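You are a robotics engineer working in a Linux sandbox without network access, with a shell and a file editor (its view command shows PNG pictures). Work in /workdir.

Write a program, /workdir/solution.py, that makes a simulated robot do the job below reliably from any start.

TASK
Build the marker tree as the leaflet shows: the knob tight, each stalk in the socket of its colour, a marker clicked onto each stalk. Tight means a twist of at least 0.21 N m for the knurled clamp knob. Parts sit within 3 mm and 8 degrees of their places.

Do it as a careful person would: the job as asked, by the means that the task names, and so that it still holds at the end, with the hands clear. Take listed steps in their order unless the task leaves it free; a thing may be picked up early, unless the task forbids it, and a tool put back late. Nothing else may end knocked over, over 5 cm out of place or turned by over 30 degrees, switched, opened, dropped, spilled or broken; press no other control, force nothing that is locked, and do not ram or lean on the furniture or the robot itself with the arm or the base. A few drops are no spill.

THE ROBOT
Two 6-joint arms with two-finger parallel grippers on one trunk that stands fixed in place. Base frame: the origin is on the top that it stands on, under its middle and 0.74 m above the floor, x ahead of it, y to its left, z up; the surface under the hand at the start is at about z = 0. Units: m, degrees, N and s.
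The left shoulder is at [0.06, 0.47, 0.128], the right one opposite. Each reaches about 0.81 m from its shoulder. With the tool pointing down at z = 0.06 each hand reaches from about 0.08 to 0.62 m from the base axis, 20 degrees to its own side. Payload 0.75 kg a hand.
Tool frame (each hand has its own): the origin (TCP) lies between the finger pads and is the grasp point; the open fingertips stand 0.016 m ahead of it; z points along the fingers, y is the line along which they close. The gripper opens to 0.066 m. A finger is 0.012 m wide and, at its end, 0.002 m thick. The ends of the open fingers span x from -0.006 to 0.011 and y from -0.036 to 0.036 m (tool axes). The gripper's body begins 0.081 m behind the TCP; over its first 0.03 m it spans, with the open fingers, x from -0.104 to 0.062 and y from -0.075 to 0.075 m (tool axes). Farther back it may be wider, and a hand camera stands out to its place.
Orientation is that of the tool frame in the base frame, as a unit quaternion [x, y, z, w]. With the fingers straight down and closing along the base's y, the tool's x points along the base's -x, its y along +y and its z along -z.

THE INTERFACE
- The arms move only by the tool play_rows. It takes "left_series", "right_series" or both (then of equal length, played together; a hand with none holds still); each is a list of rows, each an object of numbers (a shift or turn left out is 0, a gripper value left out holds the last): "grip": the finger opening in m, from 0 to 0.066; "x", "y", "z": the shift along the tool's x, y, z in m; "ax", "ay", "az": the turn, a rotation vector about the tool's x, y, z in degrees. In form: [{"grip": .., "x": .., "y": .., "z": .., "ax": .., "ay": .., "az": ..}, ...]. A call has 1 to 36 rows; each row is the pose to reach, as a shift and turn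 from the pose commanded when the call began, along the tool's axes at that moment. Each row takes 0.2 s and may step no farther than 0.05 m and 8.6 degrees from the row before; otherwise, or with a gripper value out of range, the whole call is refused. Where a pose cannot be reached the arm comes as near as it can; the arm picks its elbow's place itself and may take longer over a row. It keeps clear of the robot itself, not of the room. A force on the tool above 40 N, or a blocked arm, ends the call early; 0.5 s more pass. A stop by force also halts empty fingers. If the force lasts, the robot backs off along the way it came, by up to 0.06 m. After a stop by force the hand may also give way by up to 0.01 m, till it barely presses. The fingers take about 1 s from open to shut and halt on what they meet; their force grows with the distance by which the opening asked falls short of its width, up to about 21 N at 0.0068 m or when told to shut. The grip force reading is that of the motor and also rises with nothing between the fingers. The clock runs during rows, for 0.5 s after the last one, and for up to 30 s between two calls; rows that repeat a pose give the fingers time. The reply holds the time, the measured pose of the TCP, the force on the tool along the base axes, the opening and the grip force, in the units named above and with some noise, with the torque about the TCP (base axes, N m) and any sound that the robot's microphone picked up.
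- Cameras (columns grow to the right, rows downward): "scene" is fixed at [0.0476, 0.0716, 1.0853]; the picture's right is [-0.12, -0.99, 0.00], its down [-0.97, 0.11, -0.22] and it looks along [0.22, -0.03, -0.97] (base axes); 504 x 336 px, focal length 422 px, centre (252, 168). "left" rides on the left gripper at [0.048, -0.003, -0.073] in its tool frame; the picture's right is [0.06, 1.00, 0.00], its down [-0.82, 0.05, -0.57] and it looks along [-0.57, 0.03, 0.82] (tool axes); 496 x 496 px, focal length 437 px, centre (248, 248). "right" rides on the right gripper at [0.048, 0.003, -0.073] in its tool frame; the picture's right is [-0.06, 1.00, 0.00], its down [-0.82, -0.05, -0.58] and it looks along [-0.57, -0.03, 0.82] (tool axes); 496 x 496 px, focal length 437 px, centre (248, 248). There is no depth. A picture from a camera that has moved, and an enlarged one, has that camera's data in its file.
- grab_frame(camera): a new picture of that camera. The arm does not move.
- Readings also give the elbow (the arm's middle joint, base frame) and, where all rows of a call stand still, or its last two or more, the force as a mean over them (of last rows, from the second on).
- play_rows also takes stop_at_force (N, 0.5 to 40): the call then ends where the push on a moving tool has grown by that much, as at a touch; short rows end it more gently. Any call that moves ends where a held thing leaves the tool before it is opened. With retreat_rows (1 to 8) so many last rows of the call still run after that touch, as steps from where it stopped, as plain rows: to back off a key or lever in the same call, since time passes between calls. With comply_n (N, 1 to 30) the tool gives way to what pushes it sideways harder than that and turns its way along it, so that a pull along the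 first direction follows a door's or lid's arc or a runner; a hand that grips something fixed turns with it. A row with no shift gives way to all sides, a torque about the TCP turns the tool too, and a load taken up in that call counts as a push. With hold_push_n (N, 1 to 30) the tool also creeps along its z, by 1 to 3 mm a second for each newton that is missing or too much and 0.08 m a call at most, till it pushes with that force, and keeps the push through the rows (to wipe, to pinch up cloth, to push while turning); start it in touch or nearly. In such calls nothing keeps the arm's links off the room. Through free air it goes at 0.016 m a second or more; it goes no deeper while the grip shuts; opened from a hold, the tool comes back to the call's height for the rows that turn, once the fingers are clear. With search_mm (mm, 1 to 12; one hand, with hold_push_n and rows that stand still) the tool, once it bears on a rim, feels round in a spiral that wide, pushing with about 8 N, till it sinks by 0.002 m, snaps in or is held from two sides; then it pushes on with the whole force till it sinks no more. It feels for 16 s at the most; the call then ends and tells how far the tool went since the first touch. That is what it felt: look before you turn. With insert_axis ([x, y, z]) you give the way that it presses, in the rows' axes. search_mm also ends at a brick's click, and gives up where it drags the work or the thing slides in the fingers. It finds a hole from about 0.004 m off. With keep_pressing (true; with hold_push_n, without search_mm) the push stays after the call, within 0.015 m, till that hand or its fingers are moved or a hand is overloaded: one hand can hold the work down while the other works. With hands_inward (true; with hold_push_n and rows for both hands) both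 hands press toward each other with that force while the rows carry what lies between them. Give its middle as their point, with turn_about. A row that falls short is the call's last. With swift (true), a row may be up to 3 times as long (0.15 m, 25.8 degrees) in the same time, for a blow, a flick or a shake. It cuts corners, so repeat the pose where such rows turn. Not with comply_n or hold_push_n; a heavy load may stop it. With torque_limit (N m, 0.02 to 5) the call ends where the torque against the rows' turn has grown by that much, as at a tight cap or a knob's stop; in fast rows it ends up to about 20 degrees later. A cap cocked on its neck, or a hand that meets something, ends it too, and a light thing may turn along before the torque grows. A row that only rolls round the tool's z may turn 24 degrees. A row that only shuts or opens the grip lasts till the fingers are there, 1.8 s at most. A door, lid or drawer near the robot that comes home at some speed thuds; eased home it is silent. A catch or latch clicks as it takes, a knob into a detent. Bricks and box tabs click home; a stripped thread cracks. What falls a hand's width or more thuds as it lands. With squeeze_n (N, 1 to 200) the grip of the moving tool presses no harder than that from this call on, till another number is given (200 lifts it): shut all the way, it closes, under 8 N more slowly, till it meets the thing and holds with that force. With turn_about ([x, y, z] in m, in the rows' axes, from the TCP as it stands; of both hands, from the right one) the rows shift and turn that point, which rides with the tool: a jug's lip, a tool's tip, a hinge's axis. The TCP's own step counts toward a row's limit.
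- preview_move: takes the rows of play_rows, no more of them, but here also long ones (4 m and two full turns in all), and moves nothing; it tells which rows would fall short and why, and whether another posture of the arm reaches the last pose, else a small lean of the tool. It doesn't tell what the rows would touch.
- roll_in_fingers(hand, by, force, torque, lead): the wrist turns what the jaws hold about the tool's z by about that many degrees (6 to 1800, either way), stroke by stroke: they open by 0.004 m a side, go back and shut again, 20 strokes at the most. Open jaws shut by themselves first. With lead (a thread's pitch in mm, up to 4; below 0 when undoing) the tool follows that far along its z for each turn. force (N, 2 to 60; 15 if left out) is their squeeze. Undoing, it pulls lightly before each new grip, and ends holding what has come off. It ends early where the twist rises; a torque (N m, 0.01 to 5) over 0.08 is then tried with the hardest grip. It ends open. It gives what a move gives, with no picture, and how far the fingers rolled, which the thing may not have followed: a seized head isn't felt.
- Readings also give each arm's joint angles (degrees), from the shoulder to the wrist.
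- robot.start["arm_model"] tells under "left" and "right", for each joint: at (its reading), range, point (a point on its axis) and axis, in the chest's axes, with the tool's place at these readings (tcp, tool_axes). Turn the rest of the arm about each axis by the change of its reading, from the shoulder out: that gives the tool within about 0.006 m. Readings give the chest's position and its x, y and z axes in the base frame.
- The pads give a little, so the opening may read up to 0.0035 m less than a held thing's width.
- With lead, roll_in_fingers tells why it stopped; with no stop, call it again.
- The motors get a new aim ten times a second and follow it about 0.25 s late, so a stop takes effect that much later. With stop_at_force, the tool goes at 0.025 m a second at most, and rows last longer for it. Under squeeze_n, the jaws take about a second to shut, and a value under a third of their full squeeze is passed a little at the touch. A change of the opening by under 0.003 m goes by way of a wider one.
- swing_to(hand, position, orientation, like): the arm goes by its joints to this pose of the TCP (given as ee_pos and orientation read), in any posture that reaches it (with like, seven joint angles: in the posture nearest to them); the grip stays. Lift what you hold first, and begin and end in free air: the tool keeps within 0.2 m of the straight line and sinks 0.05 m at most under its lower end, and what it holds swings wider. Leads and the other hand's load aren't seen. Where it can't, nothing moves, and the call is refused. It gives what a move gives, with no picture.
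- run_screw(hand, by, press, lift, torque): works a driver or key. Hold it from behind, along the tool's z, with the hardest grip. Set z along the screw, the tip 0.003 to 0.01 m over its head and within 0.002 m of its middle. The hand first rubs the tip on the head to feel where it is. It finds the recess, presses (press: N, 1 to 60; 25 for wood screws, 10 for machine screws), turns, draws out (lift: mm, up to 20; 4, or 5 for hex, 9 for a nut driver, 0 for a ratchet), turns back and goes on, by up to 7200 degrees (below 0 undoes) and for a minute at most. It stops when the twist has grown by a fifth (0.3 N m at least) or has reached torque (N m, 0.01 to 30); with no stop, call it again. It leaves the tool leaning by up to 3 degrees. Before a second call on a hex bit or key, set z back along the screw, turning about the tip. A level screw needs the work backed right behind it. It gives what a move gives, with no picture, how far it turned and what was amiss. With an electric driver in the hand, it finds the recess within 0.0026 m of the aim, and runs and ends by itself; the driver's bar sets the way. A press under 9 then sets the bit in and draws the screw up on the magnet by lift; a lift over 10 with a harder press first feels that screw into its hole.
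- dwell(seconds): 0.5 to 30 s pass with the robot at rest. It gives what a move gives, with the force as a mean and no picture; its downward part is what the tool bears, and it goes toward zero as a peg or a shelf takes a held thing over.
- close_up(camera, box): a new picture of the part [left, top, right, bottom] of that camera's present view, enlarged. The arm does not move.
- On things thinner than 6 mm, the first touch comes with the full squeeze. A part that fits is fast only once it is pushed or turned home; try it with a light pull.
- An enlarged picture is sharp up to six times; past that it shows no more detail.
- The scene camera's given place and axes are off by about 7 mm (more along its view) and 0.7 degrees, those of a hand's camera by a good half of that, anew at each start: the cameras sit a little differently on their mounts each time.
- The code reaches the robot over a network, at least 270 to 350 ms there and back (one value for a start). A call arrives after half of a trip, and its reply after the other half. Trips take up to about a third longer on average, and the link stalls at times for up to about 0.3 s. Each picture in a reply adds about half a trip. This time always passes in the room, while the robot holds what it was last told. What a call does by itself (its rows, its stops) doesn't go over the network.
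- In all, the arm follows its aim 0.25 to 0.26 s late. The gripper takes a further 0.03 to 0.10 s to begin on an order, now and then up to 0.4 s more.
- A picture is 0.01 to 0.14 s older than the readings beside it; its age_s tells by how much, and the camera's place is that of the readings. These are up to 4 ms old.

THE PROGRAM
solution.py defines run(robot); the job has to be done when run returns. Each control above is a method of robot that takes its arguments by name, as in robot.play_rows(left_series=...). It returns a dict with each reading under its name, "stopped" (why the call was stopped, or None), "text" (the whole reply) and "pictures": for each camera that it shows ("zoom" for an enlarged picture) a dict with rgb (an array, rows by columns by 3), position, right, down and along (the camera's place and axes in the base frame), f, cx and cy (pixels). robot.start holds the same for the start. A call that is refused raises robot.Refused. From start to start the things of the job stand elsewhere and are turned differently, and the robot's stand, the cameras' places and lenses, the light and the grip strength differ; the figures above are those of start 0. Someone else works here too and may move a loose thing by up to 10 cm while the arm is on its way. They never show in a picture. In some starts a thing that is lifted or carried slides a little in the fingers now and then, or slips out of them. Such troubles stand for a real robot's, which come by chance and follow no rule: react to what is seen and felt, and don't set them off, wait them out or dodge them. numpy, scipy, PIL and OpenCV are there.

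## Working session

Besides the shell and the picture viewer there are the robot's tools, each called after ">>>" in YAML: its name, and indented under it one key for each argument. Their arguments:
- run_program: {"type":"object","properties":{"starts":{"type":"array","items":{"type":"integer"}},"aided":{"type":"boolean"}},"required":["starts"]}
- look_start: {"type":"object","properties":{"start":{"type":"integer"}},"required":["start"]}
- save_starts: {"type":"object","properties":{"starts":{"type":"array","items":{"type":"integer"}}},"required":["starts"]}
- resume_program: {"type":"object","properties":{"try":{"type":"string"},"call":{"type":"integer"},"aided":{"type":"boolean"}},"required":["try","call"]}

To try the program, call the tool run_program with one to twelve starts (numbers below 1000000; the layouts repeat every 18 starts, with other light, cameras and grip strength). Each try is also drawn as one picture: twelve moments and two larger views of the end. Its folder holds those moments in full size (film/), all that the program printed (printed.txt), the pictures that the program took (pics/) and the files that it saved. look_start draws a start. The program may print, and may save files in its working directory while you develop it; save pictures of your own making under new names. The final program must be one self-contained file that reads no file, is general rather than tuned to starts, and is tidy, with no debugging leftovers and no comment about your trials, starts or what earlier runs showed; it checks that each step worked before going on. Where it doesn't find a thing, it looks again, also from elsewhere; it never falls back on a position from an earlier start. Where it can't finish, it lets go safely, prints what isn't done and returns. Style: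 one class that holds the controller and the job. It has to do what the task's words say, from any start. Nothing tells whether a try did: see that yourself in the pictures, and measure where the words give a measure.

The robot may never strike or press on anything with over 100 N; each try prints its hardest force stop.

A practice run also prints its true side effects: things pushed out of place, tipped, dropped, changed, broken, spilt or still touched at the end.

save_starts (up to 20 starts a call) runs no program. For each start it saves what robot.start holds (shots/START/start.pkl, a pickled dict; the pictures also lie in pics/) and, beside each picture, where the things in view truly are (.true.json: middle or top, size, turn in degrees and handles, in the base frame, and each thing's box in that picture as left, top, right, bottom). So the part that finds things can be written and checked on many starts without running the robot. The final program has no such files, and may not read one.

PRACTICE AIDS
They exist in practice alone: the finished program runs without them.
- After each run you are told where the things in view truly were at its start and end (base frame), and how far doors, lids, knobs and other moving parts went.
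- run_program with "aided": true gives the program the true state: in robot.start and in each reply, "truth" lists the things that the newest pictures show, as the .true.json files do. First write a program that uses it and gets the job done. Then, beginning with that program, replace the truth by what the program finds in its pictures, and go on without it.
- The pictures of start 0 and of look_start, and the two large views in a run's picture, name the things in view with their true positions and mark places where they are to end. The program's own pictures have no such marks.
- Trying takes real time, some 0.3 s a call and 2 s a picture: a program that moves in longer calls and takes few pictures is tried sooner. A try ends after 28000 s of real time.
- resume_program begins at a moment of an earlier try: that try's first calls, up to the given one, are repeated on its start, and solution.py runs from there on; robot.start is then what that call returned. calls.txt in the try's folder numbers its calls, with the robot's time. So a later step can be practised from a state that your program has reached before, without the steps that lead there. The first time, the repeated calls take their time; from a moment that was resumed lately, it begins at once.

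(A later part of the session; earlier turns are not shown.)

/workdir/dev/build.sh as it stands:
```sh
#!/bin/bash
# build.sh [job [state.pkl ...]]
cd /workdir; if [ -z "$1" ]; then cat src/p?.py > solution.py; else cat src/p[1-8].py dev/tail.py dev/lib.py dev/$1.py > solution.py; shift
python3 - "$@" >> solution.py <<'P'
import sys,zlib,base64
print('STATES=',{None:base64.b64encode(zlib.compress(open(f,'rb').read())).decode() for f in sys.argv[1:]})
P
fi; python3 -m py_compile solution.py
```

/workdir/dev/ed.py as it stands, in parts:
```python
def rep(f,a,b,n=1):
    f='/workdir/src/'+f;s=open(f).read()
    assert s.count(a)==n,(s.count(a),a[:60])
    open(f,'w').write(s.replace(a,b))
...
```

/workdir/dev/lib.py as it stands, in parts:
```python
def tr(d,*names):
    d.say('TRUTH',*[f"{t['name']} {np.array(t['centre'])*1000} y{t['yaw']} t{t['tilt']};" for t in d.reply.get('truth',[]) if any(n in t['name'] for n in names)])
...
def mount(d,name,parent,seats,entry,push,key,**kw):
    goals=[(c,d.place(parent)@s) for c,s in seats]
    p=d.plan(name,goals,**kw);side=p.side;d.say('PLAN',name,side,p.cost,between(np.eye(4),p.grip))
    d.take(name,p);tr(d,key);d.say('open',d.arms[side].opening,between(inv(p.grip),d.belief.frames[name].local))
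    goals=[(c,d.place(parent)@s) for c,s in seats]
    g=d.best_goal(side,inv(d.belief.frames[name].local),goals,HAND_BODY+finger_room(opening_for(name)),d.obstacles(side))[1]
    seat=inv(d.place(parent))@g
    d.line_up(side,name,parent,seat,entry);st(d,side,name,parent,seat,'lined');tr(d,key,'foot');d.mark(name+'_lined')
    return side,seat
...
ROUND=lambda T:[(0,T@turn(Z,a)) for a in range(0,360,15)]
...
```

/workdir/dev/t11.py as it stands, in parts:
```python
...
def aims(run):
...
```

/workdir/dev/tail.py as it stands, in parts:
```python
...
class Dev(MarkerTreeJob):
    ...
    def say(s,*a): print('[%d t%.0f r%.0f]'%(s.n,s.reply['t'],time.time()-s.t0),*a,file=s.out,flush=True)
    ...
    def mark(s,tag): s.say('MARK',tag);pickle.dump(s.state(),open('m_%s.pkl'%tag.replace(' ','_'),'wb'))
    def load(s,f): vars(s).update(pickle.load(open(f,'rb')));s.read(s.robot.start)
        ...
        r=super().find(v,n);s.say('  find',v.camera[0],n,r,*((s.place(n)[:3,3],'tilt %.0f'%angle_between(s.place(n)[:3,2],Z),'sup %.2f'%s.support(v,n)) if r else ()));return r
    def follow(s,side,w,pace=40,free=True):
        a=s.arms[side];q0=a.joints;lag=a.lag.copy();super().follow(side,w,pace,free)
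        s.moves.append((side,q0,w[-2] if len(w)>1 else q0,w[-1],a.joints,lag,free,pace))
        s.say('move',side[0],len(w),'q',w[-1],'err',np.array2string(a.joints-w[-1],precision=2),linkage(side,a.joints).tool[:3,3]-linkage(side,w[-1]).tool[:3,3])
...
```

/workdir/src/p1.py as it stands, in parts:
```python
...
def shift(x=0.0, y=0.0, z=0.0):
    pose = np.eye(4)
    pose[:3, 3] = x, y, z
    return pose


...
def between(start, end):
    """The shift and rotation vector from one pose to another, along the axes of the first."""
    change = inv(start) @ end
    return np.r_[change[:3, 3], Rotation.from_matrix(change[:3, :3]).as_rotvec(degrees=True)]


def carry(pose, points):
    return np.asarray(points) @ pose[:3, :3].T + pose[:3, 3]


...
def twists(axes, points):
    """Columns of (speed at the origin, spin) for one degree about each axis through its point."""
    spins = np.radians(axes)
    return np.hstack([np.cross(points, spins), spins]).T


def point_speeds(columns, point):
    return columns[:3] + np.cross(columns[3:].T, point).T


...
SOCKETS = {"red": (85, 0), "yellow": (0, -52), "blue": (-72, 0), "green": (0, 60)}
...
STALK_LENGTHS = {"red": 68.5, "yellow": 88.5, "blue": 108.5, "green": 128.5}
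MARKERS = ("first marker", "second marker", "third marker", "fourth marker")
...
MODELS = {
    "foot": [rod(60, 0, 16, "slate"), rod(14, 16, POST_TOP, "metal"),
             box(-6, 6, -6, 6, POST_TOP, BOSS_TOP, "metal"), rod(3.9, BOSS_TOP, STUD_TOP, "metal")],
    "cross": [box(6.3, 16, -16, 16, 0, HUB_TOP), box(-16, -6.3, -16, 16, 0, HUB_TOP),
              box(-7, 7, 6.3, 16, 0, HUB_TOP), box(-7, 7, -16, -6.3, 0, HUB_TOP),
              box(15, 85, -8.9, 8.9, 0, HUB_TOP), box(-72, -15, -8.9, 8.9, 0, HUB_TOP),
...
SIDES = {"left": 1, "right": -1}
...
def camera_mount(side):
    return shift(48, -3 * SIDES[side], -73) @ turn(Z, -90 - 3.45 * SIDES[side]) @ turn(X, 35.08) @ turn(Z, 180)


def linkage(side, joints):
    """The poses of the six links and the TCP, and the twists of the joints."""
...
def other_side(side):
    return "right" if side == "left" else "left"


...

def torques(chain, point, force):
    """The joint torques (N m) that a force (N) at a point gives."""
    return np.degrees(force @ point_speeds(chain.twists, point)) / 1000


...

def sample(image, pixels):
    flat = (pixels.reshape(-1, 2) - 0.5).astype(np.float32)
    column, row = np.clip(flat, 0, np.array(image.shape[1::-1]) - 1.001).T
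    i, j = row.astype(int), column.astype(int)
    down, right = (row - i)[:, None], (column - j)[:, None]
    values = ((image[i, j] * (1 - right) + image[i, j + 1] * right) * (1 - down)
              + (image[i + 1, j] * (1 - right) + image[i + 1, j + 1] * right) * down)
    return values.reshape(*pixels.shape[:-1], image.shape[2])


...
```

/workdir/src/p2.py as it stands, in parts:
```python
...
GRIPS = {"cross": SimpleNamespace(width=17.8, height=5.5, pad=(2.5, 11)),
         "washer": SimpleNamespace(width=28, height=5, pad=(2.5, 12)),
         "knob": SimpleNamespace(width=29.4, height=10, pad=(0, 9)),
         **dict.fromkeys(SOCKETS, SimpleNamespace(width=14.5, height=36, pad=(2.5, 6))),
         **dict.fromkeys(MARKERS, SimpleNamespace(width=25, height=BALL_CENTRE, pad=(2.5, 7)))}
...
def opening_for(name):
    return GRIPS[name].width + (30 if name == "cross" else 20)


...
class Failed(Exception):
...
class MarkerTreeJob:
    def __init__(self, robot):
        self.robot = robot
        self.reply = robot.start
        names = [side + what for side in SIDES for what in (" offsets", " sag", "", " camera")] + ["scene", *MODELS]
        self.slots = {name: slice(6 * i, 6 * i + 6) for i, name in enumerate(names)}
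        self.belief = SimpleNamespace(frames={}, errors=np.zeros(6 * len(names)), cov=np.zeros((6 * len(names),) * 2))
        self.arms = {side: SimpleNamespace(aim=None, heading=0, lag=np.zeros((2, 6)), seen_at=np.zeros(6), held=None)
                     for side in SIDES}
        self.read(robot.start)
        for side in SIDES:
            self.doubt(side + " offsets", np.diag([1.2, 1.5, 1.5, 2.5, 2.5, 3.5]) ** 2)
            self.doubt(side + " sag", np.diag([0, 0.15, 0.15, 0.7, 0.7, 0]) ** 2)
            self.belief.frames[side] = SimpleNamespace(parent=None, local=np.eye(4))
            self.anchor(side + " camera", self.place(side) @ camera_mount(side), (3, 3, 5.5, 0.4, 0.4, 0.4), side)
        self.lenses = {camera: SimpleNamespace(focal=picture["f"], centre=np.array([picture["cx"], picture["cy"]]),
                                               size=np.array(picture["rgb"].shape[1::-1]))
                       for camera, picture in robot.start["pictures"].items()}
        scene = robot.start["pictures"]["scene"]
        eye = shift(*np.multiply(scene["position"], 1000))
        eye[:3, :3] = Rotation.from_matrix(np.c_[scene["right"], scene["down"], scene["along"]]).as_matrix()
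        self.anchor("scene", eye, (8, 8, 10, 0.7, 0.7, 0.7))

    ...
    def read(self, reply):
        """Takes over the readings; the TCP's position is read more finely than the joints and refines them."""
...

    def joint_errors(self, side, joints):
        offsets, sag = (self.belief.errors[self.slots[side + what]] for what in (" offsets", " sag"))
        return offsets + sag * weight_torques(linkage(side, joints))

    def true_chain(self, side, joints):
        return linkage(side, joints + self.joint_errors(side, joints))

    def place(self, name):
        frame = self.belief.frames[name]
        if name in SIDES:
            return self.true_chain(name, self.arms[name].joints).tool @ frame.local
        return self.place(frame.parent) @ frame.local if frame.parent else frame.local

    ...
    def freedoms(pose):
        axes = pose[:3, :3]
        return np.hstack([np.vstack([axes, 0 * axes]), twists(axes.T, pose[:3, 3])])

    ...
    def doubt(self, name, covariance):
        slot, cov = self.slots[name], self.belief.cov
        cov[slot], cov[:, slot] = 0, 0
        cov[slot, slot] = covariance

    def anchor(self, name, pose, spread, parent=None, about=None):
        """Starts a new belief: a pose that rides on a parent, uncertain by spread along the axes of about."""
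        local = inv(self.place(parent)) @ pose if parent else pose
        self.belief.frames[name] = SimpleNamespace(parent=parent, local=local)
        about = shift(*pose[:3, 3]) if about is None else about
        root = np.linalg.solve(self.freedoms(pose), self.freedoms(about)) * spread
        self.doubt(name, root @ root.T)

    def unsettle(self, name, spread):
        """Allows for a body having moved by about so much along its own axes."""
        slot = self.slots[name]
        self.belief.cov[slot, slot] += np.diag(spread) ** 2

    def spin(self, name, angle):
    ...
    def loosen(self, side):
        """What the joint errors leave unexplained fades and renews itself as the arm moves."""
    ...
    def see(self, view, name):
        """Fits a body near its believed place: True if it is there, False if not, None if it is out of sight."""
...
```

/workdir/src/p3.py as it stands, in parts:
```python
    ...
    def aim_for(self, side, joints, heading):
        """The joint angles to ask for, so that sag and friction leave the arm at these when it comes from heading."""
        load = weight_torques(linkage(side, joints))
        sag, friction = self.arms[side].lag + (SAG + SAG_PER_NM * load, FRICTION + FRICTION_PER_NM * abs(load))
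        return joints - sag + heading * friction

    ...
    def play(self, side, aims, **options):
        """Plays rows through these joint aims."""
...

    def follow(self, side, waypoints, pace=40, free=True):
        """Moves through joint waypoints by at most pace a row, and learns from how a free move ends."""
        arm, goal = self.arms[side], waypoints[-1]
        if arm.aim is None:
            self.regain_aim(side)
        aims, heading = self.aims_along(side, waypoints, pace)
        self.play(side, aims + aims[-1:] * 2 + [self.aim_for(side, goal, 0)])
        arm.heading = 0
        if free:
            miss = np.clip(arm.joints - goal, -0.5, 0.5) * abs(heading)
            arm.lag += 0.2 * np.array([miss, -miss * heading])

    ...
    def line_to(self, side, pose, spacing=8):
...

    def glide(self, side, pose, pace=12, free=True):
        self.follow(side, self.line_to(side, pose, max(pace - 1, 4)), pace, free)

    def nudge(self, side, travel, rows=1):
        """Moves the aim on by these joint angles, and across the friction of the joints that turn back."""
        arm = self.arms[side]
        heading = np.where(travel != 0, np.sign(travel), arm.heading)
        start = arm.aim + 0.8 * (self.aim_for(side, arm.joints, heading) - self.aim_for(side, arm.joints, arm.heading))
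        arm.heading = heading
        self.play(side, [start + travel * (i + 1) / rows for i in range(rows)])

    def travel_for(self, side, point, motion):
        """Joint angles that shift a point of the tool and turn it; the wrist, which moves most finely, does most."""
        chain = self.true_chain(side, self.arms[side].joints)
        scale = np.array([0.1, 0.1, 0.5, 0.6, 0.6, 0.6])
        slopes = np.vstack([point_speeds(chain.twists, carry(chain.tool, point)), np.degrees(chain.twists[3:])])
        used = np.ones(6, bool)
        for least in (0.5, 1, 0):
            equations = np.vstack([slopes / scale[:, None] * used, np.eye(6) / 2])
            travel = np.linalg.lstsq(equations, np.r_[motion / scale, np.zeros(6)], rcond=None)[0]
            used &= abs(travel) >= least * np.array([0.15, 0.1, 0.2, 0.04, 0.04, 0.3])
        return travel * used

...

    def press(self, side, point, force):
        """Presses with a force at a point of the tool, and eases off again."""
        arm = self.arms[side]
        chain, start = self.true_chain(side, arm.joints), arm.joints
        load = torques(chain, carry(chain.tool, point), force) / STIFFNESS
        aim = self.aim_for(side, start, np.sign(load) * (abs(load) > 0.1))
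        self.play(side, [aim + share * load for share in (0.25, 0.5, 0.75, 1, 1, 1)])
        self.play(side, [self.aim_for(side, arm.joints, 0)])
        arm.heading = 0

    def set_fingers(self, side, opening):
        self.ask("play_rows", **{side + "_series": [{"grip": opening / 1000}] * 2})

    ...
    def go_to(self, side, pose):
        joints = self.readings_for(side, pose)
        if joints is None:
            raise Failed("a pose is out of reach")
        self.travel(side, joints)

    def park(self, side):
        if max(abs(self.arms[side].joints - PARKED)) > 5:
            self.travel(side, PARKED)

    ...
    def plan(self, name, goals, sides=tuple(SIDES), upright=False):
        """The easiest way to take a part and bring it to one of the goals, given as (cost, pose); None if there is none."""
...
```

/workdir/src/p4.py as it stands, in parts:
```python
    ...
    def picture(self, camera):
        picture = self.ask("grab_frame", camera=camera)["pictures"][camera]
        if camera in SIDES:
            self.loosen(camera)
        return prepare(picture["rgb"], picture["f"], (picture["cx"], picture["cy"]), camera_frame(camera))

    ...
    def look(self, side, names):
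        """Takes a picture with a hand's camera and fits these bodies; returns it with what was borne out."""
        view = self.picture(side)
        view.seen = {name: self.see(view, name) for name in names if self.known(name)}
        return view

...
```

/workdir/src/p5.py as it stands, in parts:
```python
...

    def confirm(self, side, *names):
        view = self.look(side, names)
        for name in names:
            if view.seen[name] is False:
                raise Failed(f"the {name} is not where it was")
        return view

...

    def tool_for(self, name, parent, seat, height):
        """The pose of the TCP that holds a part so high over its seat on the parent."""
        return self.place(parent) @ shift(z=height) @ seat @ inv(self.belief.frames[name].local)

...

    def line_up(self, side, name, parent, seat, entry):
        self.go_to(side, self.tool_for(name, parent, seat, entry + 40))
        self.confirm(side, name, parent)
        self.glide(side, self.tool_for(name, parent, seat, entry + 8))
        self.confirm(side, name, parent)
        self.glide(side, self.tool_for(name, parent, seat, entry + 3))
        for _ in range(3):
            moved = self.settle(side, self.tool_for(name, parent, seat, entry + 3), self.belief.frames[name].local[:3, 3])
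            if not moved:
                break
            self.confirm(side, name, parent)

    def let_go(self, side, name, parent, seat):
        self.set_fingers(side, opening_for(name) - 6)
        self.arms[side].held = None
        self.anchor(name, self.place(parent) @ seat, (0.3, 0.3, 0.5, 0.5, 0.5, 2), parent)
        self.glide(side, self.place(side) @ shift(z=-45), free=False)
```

```bash
cd /workdir; export OMP_NUM_THREADS=1 OPENBLAS_NUM_THREADS=1; cat > dev/t14.py <<'E'
exec(open('/workdir/dev/t0.py').read())
np.set_printoptions(precision=2,floatmode='fixed',sign=' ')
L=pickle.load(open('/workdir/runs/009_start%s/log.pkl'%sys.argv[1],'rb'));j=MarkerTreeJob(SimpleNamespace(start=L[0][2]))
for n,(c,kw,r) in enumerate(L):
    if 'left_ee_pos' in r: j.read(r);last=r
    for cam,p in r.get('pictures',{}).items():
        if cam=='left' and (n<80 or n>120):
            E=shift(*np.multiply(p['position'],1000));E[:3,:3]=Rotation.from_matrix(np.c_[p['right'],p['down'],p['along']]).as_matrix()
            T=shift(*np.multiply(last['left_ee_pos'],1000));T[:3,:3]=Rotation.from_quat(last['left_orientation']).as_matrix()
            F=linkage(cam,j.arms[cam].joints).tool
            print(n,'cam-FK',E[:3,3]-(F@camera_mount(cam))[:3,3],'cam-ee',E[:3,3]-(T@camera_mount(cam))[:3,3],'ee-FK',T[:3,3]-F[:3,3],T[:3,3]-linkage(cam,np.delete(last['left_joint angles'],2)).tool[:3,3],between(T@camera_mount(cam),E)[3:])
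E
python3 dev/t14.py 0; python3 dev/t14.py 3
```

```text
0 cam-FK [ 1.68  1.47 -0.41] cam-ee [ 1.99  1.46 -0.35] ee-FK [-0.14  0.00  0.04] [-0.74  0.04  0.19] [ 0.02 -0.10 -0.04]
25 cam-FK [ 1.50  1.24  0.01] cam-ee [ 1.51  1.18  0.03] ee-FK [-0.03  0.04 -0.01] [-0.19  0.13 -0.11] [-0.14 -0.08  0.05]
27 cam-FK [ 2.01  1.21 -0.46] cam-ee [ 2.22  1.29 -0.41] ee-FK [-0.02  0.01  0.04] [-0.28 -0.05  0.81] [ 0.08 -0.14 -0.03]
29 cam-FK [ 1.23  1.07 -0.45] cam-ee [ 1.29  1.03 -0.52] ee-FK [-0.05  0.06  0.05] [-0.39  0.13  0.91] [-0.16 -0.07  0.07]
31 cam-FK [ 1.54  1.30 -0.41] cam-ee [ 1.80  1.26 -0.35] ee-FK [-0.07  0.04  0.02] [-0.33  0.22  0.01] [ 0.06 -0.14  0.04]
33 cam-FK [ 1.63  0.99 -2.81] cam-ee [ 1.74  1.01 -2.88] ee-FK [ 0.00  0.10  0.04] [ 0.48  0.54  0.50] [-0.26 -0.19  0.02]
37 cam-FK [ 1.51  1.04 -0.53] cam-ee [ 1.61  0.78 -0.41] ee-FK [-0.04  0.04  0.01] [-0.28  0.32 -0.16] [-0.02 -0.09  0.07]
39 cam-FK [ 1.41  1.17 -0.33] cam-ee [ 1.43  1.06 -0.43] ee-FK [-0.04  0.07  0.11] [-0.09  0.20  0.42] [-0.06 -0.04 -0.04]
42 cam-FK [ 1.22  1.35 -0.72] cam-ee [ 1.28  1.26 -0.73] ee-FK [-0.05  0.02  0.06] [-0.30  0.08  0.14] [-0.19 -0.02 -0.01]
45 cam-FK [ 1.63  1.14 -0.53] cam-ee [ 1.71  0.84 -0.55] ee-FK [-0.01  0.14  0.12] [-0.06  0.78  0.20] [-0.07 -0.04  0.00]
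47 cam-FK [ 1.34  1.31 -0.53] cam-ee [ 1.19  1.11 -0.50] ee-FK [-0.02  0.08  0.07] [-0.06  0.19  1.15] [-0.01 -0.01  0.11]
49 cam-FK [ 1.18  1.20 -0.80] cam-ee [ 1.21  1.17 -0.85] ee-FK [-0.02  0.05  0.05] [-0.10  0.09  0.74] [-0.05  0.02  0.13]
54 cam-FK [ 1.22  0.93 -0.28] cam-ee [ 1.23  0.82 -0.32] ee-FK [-0.02  0.11  0.05] [ 0.02  0.44  0.47] [-0.02  0.09  0.12]
61 cam-FK [ 0.99  1.28 -0.63] cam-ee [ 0.88  1.07 -0.61] ee-FK [-0.01  0.11  0.05] [ 0.24  0.54  0.34] [-0.05  0.01  0.19]
64 cam-FK [ 1.06  1.09 -0.60] cam-ee [ 1.17  1.00 -0.71] ee-FK [-0.04  0.12  0.06] [-0.11  0.42  0.76] [-0.09  0.04  0.10]
67 cam-FK [ 1.22  1.03 -0.52] cam-ee [ 1.15  0.88 -0.55] ee-FK [-0.03  0.05  0.02] [-0.06  0.27  0.15] [-0.06 -0.05 -0.07]
69 cam-FK [ 1.28  1.17 -0.66] cam-ee [ 1.45  1.07 -0.72] ee-FK [-0.08  0.12  0.10] [-0.22  0.26  1.16] [-0.06 -0.13 -0.05]
71 cam-FK [ 1.48  1.40 -0.42] cam-ee [ 1.48  1.28 -0.52] ee-FK [-0.05  0.11  0.07] [ 0.16  0.59  0.50] [-0.11 -0.05 -0.10]
74 cam-FK [ 1.52  1.34 -0.26] cam-ee [ 1.60  1.31 -0.32] ee-FK [-0.06  0.09  0.05] [-0.18  0.37  0.33] [-0.08 -0.13 -0.01]
76 cam-FK [ 1.58  1.28 -0.64] cam-ee [ 1.53  1.17 -0.72] ee-FK [-0.02  0.10  0.05] [ 0.15  0.44  0.63] [-0.13 -0.06  0.04]
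78 cam-FK [ 1.41  1.34 -0.77] cam-ee [ 1.39  1.23 -0.83] ee-FK [-0.01  0.12  0.04] [ 0.32  0.63  0.27] [-0.05 -0.08 -0.02]
121 cam-FK [ 1.54  0.89 -0.49] cam-ee [ 1.56  0.84 -0.52] ee-FK [-0.04  0.05  0.02] [-0.22  0.26 -0.01] [-0.11 -0.11 -0.01]
123 cam-FK [ 1.58  1.17 -0.62] cam-ee [ 1.71  1.13 -0.69] ee-FK [-0.06  0.09  0.06] [-0.50  0.16  0.98] [-0.12 -0.08 -0.05]
125 cam-FK [ 1.73  1.00 -0.65] cam-ee [ 1.81  0.97 -0.70] ee-FK [-0.01  0.09  0.04] [ 0.25  0.41  0.47] [-0.13 -0.16  0.04]
134 cam-FK [ 1.58  1.00 -0.47] cam-ee [ 1.59  0.83 -0.46] ee-FK [-0.01  0.09  0.03] [ 0.20  0.40  0.33] [-0.04 -0.06  0.00]
137 cam-FK [ 1.51  1.05 -0.51] cam-ee [ 1.56  0.91 -0.54] ee-FK [-0.05  0.09  0.06] [-0.36  0.19  0.79] [-0.06 -0.05 -0.02]
0 cam-FK [ 1.39  0.43 -0.66] cam-ee [ 1.62  0.54 -0.64] ee-FK [-0.13 -0.03  0.05] [-0.64 -0.28  0.31] [-0.02 -0.09  0.01]
26 cam-FK [ 1.55  0.36 -0.40] cam-ee [ 1.67  0.26 -0.36] ee-FK [-0.02  0.05  0.00] [-0.20  0.22  0.06] [-0.06 -0.07  0.06]
28 cam-FK [ 1.57  0.39 -0.00] cam-ee [ 1.61  0.42  0.00] ee-FK [ 0.03  0.11  0.04] [ 0.56  0.52  0.55] [-0.03 -0.08  0.06]
31 cam-FK [ 1.00  0.10 -0.41] cam-ee [ 1.02 -0.00 -0.41] ee-FK [ 0.01  0.04  0.02] [ 0.34  0.29  0.28] [-0.05 -0.02  0.01]
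33 cam-FK [ 1.75  0.29 -0.62] cam-ee [ 1.86  0.19 -0.52] ee-FK [ 0.01  0.06 -0.03] [ 0.01  0.36 -0.28] [ 0.01 -0.00 -0.04]
35 cam-FK [ 1.29  0.42 -0.28] cam-ee [ 1.23  0.23 -0.23] ee-FK [-0.00  0.06  0.02] [ 0.14  0.32  0.16] [-0.06  0.02 -0.01]
39 cam-FK [ 1.56  0.54 -0.27] cam-ee [ 1.63  0.54 -0.30] ee-FK [-0.04  0.05  0.05] [-0.02  0.29  0.54] [-0.02 -0.08  0.03]
41 cam-FK [ 1.53  0.70 -0.58] cam-ee [ 1.56  0.76 -0.59] ee-FK [-0.03  0.03  0.01] [-0.24  0.24 -0.09] [-0.12 -0.08 -0.05]
44 cam-FK [ 1.55  0.47 -0.51] cam-ee [ 1.70  0.52 -0.55] ee-FK [-0.06  0.02  0.09] [-0.09 -0.23  0.91] [-0.00 -0.06  0.06]
47 cam-FK [ 1.50  0.58 -0.54] cam-ee [ 1.61  0.69 -0.58] ee-FK [-0.09  0.01  0.05] [-0.65 -0.16  0.19] [-0.06 -0.07 -0.01]
49 cam-FK [ 1.36  0.38 -0.37] cam-ee [ 1.37  0.16 -0.36] ee-FK [-0.05  0.11  0.02] [-0.42  0.42  0.11] [ 0.01 -0.01 -0.00]
51 cam-FK [ 1.63  0.04 -0.37] cam-ee [ 1.69 -0.08 -0.38] ee-FK [-0.00  0.08  0.04] [ 0.27  0.34  0.57] [-0.05 -0.05  0.05]
60 cam-FK [ 1.81  0.39 -1.09] cam-ee [ 1.97  0.29 -1.11] ee-FK [-0.03  0.10  0.07] [-0.08  0.28  0.99] [-0.04 -0.08  0.04]
68 cam-FK [ 1.62  0.01 -0.58] cam-ee [ 1.74 -0.02 -0.61] ee-FK [ 0.00  0.08  0.07] [ 0.39  0.25  1.03] [-0.11 -0.12 -0.01]
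70 cam-FK [ 1.64  0.59  0.50] cam-ee [ 1.74  0.58  0.49] ee-FK [-0.00  0.11  0.02] [ 0.35  0.63 -0.07] [-0.13 -0.14  0.02]
77 cam-FK [ 1.47  0.08 -0.38] cam-ee [ 1.54  0.11 -0.46] ee-FK [-0.01  0.05  0.07] [ 0.10 -0.04  1.15] [-0.08 -0.09  0.15]
```

```bash
cd /workdir; export PYTHONPATH=$PYTHONPATH:/workdir/dev; python3 - <<'E'
from ed import *
rep('p1.py','''def carry(pose, points):''','''def apart(start, end, point=(0, 0, 0)):
    """The shift of a point and the rotation vector from one pose to another, along the base's axes."""
    return np.r_[carry(end, point) - carry(start, point), start[:3, :3] @ between(start, end)[3:]]


def carry(pose, points):''')
rep('p1.py','''def torques(chain, point, force):''','''def motions(chain, point):
    """The shift of a point and the turn of the hand for one degree of each joint."""
    return np.vstack([point_speeds(chain.twists, point), np.degrees(chain.twists[3:])])


def torques(chain, point, force):''')
rep('p1.py','''def sample(image, pixels):''','''def given_pose(picture):
    pose = shift(*np.multiply(picture["position"], 1000))
    pose[:3, :3] = Rotation.from_matrix(np.c_[picture["right"], picture["down"], picture["along"]]).as_matrix()
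    return pose


def sample(image, pixels):''')
between('p2.py','        scene = robot.start["pictures"]["scene"]','    # -----','''        self.anchor("scene", given_pose(robot.start["pictures"]["scene"]), (8, 8, 10, 0.7, 0.7, 0.7))

''')
rep('p2.py','''SimpleNamespace(aim=None, heading=0, lag=np.zeros((2, 6)), seen_at=np.zeros(6), held=None)
                     for side in SIDES}''','''SimpleNamespace(aim=None, heading=0, lag=np.zeros((2, 6)), seen_at=np.zeros(6),
                                           camera_offsets=[], held=None) for side in SIDES}''')
rep('p2.py','''    def joint_errors(self''','''    def read_camera(self, side, picture):
        """A picture's place tells whether the joints have crept on since they were read."""
        arm = self.arms[side]
        chain = linkage(side, arm.joints)
        eye, weights = chain.tool @ camera_mount(side), np.array([1, 1, 1, 3, 3, 3])
        arm.camera_offsets.append(apart(eye, given_pose(picture)))
        crept = (arm.camera_offsets[-1] - np.median(arm.camera_offsets, axis=0)) * weights
        slopes = motions(chain, eye[:3, 3]) * weights[:, None]
        arm.joints = arm.joints + np.linalg.solve(slopes.T @ slopes + np.eye(6), slopes.T @ crept)

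    def joint_errors(self''')
rep('p4.py','''            self.loosen(camera)
''','''            self.read_camera(camera, picture)
            self.loosen(camera)
''')
rep('p2.py','''    def unsettle(self, name, spread):
        """Allows for a body having moved by about so much along its own axes."""
        slot = self.slots[name]
        self.belief.cov[slot, slot] += np.diag(spread) ** 2
''','''    def unsettle(self, name, spread, about=None):
        """Allows for a body having moved by about so much along the axes of about, or of the base."""
        pose, slot = self.place(name), self.slots[name]
        about = shift(*pose[:3, 3]) if about is None else about
        root = np.linalg.solve(self.freedoms(pose), self.freedoms(about)) * spread
        self.belief.cov[slot, slot] += root @ root.T
''')
rep('p2.py','''        about = shift(*pose[:3, 3]) if about is None else about
        root = np.linalg.solve(self.freedoms(pose), self.freedoms(about)) * spread
        self.doubt(name, root @ root.T)
''','''        self.doubt(name, 0)
        self.unsettle(name, spread, about)
''')
rep('p3.py','''    def follow(self, side, waypoints, pace=40, free=True):
        """Moves through joint waypoints by at most pace a row, and learns from how a free move ends."""''','''    def follow(self, side, waypoints, pace=40, free=True, ease=True):
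        """Moves through joint waypoints by at most pace a row, and learns from how a free move ends.

        With ease, the aim ends in the middle of the joints' friction; without, ready to go on the same way."""''')
rep('p3.py','''        self.play(side, aims + aims[-1:] * 2 + [self.aim_for(side, goal, 0)])
        arm.heading = 0
''','''        self.play(side, aims + (aims[-1:] * 2 + [self.aim_for(side, goal, 0)] if ease else []))
        arm.heading = 0 if ease else heading
''')
rep('p3.py','''    def glide(self, side, pose, pace=12, free=True):
        self.follow(side, self.line_to(side, pose, max(pace - 1, 4)), pace, free)
''','''    def glide(self, side, pose, pace=12, free=True, ease=True):
        self.follow(side, self.line_to(side, pose, max(pace - 1, 4)), pace, free, ease)
''')
between('p3.py','    def travel_for','    def press','''    def steer(self, side, pose, point=(0, 0, 0)):
        """One short move that brings a point of the tool towards its place at this pose.

        The wrist moves most finely and does most; joints that would move very little or turn back stay out of it."""
        arm, now = self.arms[side], self.place(side)
        motion, scale = apart(now, pose, point), np.array([0.1, 0.1, 0.4, 0.6, 0.6, 0.6])
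        slopes = motions(self.true_chain(side, arm.joints), carry(now, point)) / scale[:, None]
        used = np.ones(6, bool)
        for least in (0.5, 1, 0):
            equations = np.vstack([slopes * used, np.eye(6) / 4])
            travel = np.linalg.lstsq(equations, np.r_[motion / scale, np.zeros(6)], rcond=None)[0]
            used &= abs(travel) >= least * np.array([0.15, 0.1, 0.15, 0.04, 0.04, 0.3]) * (1 + (travel * arm.heading < 0))
        self.nudge(side, 0.9 * travel * used, int(norm(motion[:3]) / 2.5) + 1)

    def advance(self, side, motion, pace=2.5):
        """Moves the aim on by a shift of the tool along the base's axes."""
        chain = self.true_chain(side, self.arms[side].joints)
        travel = np.linalg.solve(motions(chain, chain.tool[:3, 3]), np.r_[motion, 0, 0, 0])
        self.nudge(side, travel * (abs(travel) > 0.01 * norm(motion)), int(norm(motion) / pace) + 1)

''')
between('p5.py','    def confirm(','    def tool_for','''    def pad(self, side, name):
        """The frame between the fingers at which they hold this part."""
        return self.place(side) @ shift(GRIPS[name].pad[0], 0, GRIPS[name].pad[1])

    def track(self, view, name):
        """Like see, but allows for a held part having slid, or another having been pushed a little."""
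        before = copy.deepcopy(self.belief)
        seen = self.see(view, name)
        support = self.support(view, name) if seen else 0
        if seen is None or support > 0.85:
            return seen
        steady, self.belief = self.belief, before
        parent = self.belief.frames[name].parent
        if parent in SIDES:
            self.unsettle(name, (3, 0.3, 4, 1, 10, 1), self.pad(parent, name))
        else:
            self.unsettle(self.root(name), (5, 5, 0, 0, 0, 4))
        if self.see(view, name) and self.support(view, name) > support + 0.1:
            return True
        self.belief = steady
        return seen

    def root(self, name):
        parent = self.belief.frames[name].parent
        return self.root(parent) if parent in MODELS else name

    def confirm(self, side, *names):
        view = self.picture(side)
        for name in names:
            if self.track(view, name) is False:
                raise Failed(f"the {name} is not where it was")
        return view

    def take(self, name, plan):
        side, arm = plan.side, self.arms[plan.side]
        self.park(other_side(side))
        self.set_fingers(side, opening_for(name))
        for back in (100, 30):
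            self.go_to(side, self.place(name) @ plan.grip @ shift(z=-back))
            self.confirm(side, name)
        self.glide(side, self.place(name) @ plan.grip @ shift(z=-5), ease=False)
        self.confirm(side, name)
        for _ in range(3):
            miss = between(self.place(side), self.place(name) @ plan.grip)
            if max(abs(miss[:3])) > 1.2:
                self.steer(side, self.place(name) @ plan.grip)
        self.set_fingers(side, 0)
        if abs(arm.opening + 1.5 - GRIPS[name].width) > 4:
            raise Failed(f"the fingers missed the {name}")
        tool, pose = self.place(side), self.place(name)
        aside = carry(inv(tool) @ pose @ plan.grip, (0, 0, 0))[1]
        arm.held = name
        self.anchor(name, shift(*-aside * tool[:3, 1]) @ pose, (1.2, 0.4, 1.2, 1.2, 2.5, 1.2), side, self.pad(side, name))
        self.glide(side, shift(z=28) @ tool, 6, False)
        self.confirm(side, name)

''')
between('p5.py','    def line_up(','    def let_go','''    def line_up(self, side, name, parent, seat, clear, entry):
        """Brings a held part down over its seat in steps that shrink, each making up for the error of the last."""
        self.go_to(side, self.tool_for(name, parent, seat, clear + 45))
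        self.confirm(side, name, parent)
        self.glide(side, self.tool_for(name, parent, seat, clear + 14), ease=False)
        self.confirm(side, name, parent)
        for count in range(12):
            miss = between(self.place(parent) @ seat, self.place(name))
            height = miss[2] - entry
            if height < 3.5 and norm(miss[:2]) < 0.8 or height < 0.5:
                return
            lower = entry + max(2, height - 8, 0.45 * height)
            self.steer(side, self.tool_for(name, parent, seat, min(lower, miss[2])), self.belief.frames[name].local[:3, 3])
            if count == 1:
                self.confirm(side, name, parent)

''')
s=open('/workdir/dev/tail.py').read()
s=s.replace("""    def follow(s,side,w,pace=40,free=True):
        a=s.arms[side];q0=a.joints;lag=a.lag.copy();super().follow(side,w,pace,free)""","""    def steer(s,side,pose,point=(0,0,0)):
        m=apart(s.place(side),pose,point);super().steer(side,pose,point);s.say('steer',m,'->',apart(s.place(side),pose,point))
    def follow(s,side,w,pace=40,free=True,ease=True):
        a=s.arms[side];q0=a.joints;lag=a.lag.copy();super().follow(side,w,pace,free,ease)""")
open('/workdir/dev/tail.py','w').write(s)
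s=open('/workdir/dev/lib.py').read()
s=s.replace("d.line_up(side,name,parent,seat,entry)","d.line_up(side,name,parent,seat,entry,entry)")
open('/workdir/dev/lib.py','w').write(s)
E
cat > dev/j3.py <<'E'
def job(d):
    side='left'
    for a in d.arms.values(): a.camera_offsets=[]
    d.set_fingers(side,44);d.arms[side].held=None;d.anchor('knob',d.place('cross')@shift(z=19),(.3,.3,.5,.5,.5,2),'cross');d.unsettle('foot',(3,3,0,0,0,3))
    d.glide(side,d.place(side)@shift(z=-60));d.confirm(side,'cross','knob')
    for c in ('red','yellow'):
        side,seat=mount(d,c,'cross',ROUND(shift(*SOCKETS[c],6)),16,5,'stalk')
        lower(d,side,c,'cross',seat,'stalk',[6,5,5,4,4,4,4]);d.mark(c+'_in')
        d.let_go(side,c,'cross',seat);d.look(side,['cross',c]);tr(d,'stalk','foot');d.mark(c)
    for c,m in zip(('red','yellow'),MARKERS):
        side,seat=mount(d,m,c,ROUND(shift(z=STALK_LENGTHS[c]-6)),6,5,'refl')
        lower(d,side,m,c,seat,'refl',[4,4,4,4,4,4]);d.mark(m+'_in')
        d.let_go(side,m,c,seat);d.look(side,['cross',m]);tr(d,'refl','foot');d.mark(m)
E
bash dev/build.sh j3 runs/013_start0/m_snug.pkl
```

```text
(no output)
```

>>> resume_program:
  try: "013_start0"
  call: 183
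  aided: true

```text
start 0: the program ran to its end; ended at 378 s after 3 calls; force stops 0; side effects: none; picture: runs/015_start0/film.png
truly, at the start (base frame, m): marker foot middle [0.244, -0.057, 0.038], turned 165.0 degrees; marker cross middle [0.182, 0.268, 0.011], turned 111.0 degrees; thick washer middle [0.368, -0.015, 0.005], turned 161.0 degrees; marker stalk middle [0.394, -0.346, 0.04], turned -64.0 degrees; marker stalk middle [0.35, -0.252, 0.07], turned -64.0 degrees; marker stalk middle [0.417, -0.393, 0.06], turned -64.0 degrees; marker stalk middle [0.372, -0.299, 0.05], turned -64.0 degrees; knurled clamp knob middle [0.399, 0.044, 0.008], turned 118.0 degrees; reflecting marker middle [0.268, -0.174, 0.016], turned 120.0 degrees; reflecting marker middle [0.329, -0.172, 0.016], turned 153.0 degrees; reflecting marker middle [0.433, -0.114, 0.016], turned 125.0 degrees; reflecting marker middle [0.227, -0.249, 0.016], turned 24.0 degrees; marker rack middle [0.354, -0.336, 0.01], turned -64.0 degrees; pencil middle [0.645, 0.375, 0.004], turned -78.0 degrees
truly, at the end (base frame, m): marker foot middle [0.246, -0.054, 0.038], turned 168.0 degrees; marker cross middle [0.253, -0.052, 0.061], turned -14.0 degrees; thick washer middle [0.245, -0.054, 0.064], turned 149.0 degrees; marker stalk middle [0.394, -0.346, 0.04], turned -64.0 degrees; marker stalk middle [0.35, -0.252, 0.07], turned -64.0 degrees; marker stalk middle [0.417, -0.393, 0.06], turned -64.0 degrees; marker stalk middle [0.372, -0.299, 0.05], turned -64.0 degrees; knurled clamp knob middle [0.246, -0.054, 0.077], turned 48.0 degrees; reflecting marker middle [0.268, -0.174, 0.016], turned 120.0 degrees; reflecting marker middle [0.329, -0.172,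 0.016], turned 153.0 degrees; reflecting marker middle [0.433, -0.114, 0.016], turned 125.0 degrees; reflecting marker middle [0.227, -0.249, 0.016], turned 24.0 degrees; marker rack middle [0.354, -0.336, 0.01], turned -64.0 degrees; leaflet middle [0.581, -0.06, 0.133], turned -92.0 degrees
Traceback (most recent call last):
  File "solution.py", line 1310, in run
    try: job(d)
         ~~~^^^
  File "solution.py", line 1346, in job
    side,seat=mount(d,c,'cross',ROUND(shift(*SOCKETS[c],6)),16,5,'stalk')
              ~~~~~^^^^^^^^^^^^^^^^^^^^^^^^^^^^^^^^^^^^^^^^^^^^^^^^^^^^^^
  File "solution.py", line 1320, in mount
    p=d.plan(name,goals,**kw);side=p.side;d.say('PLAN',name,side,p.cost,between(np.eye(4),p.grip))
                                   ^^^^^^
AttributeError: 'NoneType' object has no attribute 'side'
```

```bash
cd /workdir; cat runs/015_start0/dev.txt | sed 's/marker stalk/S/g;s/reflecting marker/M/g' | cut -c1-210 | head -150
```

```text
[2 t378 r7] move l 6 q [ 69.2  47.6  31.1   0.8 103.5  94.5] err [-0.01 -0.26  0.9   0.08 -0.78  0.04] [-0.1 -0.5 -2.1]
[3 t378 r8]   see l cross True sup 0.92 chi 3 [ 2.1  3.2  0.  -0.  -0.   2.9] [259.7 -50.5  50.1]
[3 t378 r8]   see l knob True sup 0.78 chi 1 [ 0.2  0.2  0.1  0.1 -0.1  0. ] [259.9 -50.3  69.3]
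[3 t378 r9]   see l knob True sup 0.81 chi 0 [ 0.3  0.2  0.   0.2 -0.2  0. ] [260.  -50.3  69.1]
[3 t378 r9] Traceback (most recent call last):
  File "solution.py", line 1310, in run
    try: job(d)
         ~~~^^^
  File "solution.py", line 1346, in job
    side,seat=mount(d,c,'cross',ROUND(shift(*SOCKETS[c],6)),16,5,'stalk')
              ~~~~~^^^^^^^^^^^^^^^^^^^^^^^^^^^^^^^^^^^^^^^^^^^^^^^^^^^^^^
  File "solution.py", line 1320, in mount
    p=d.plan(name,goals,**kw);side=p.side;d.say('PLAN',name,side,p.cost,between(np.eye(4),p.grip))
                                   ^^^^^^
AttributeError: 'NoneType' object has no attribute 'side'

[3 t378 r10] left offsets [-0.  -1.7  1.5 -1.2 -2.8  2.3] sag [ 0.    0.13 -0.18  0.22 -0.07  0.  ] cam [-1.9  2.   1.8  0.1 -0.   0. ] lag [ 0.    0.11  0.13 -0.02 -0.19 -0.07 -0.03 -0.2  -0.42 -0.1  -0.21 -0.
[3 t378 r10] right offsets [-0.1  1.5 -1.7 -2.  -0.6  2.9] sag [ 0.   -0.06 -0.06  0.11 -0.07  0.  ] cam [-0.9  0.4 -6.   0.3 -0.3 -0.2] lag [ 0.01  0.04  0.09  0.02 -0.02 -0.04  0.02 -0.09 -0.   -0.06 -0.01 -0
[3 t378 r10] foot:[259.8 -50.4   0.9] cross:[259.7 -50.5  50.1] washer:[259.4 -50.3  59.7] knob:[259.9 -50.3  69.3] rack:[ 371.1 -333.    -0.2] leaflet:[497.4 -48.6  10.7] red:[ 412.1 -341.8    5.8] yellow:[ 38
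```

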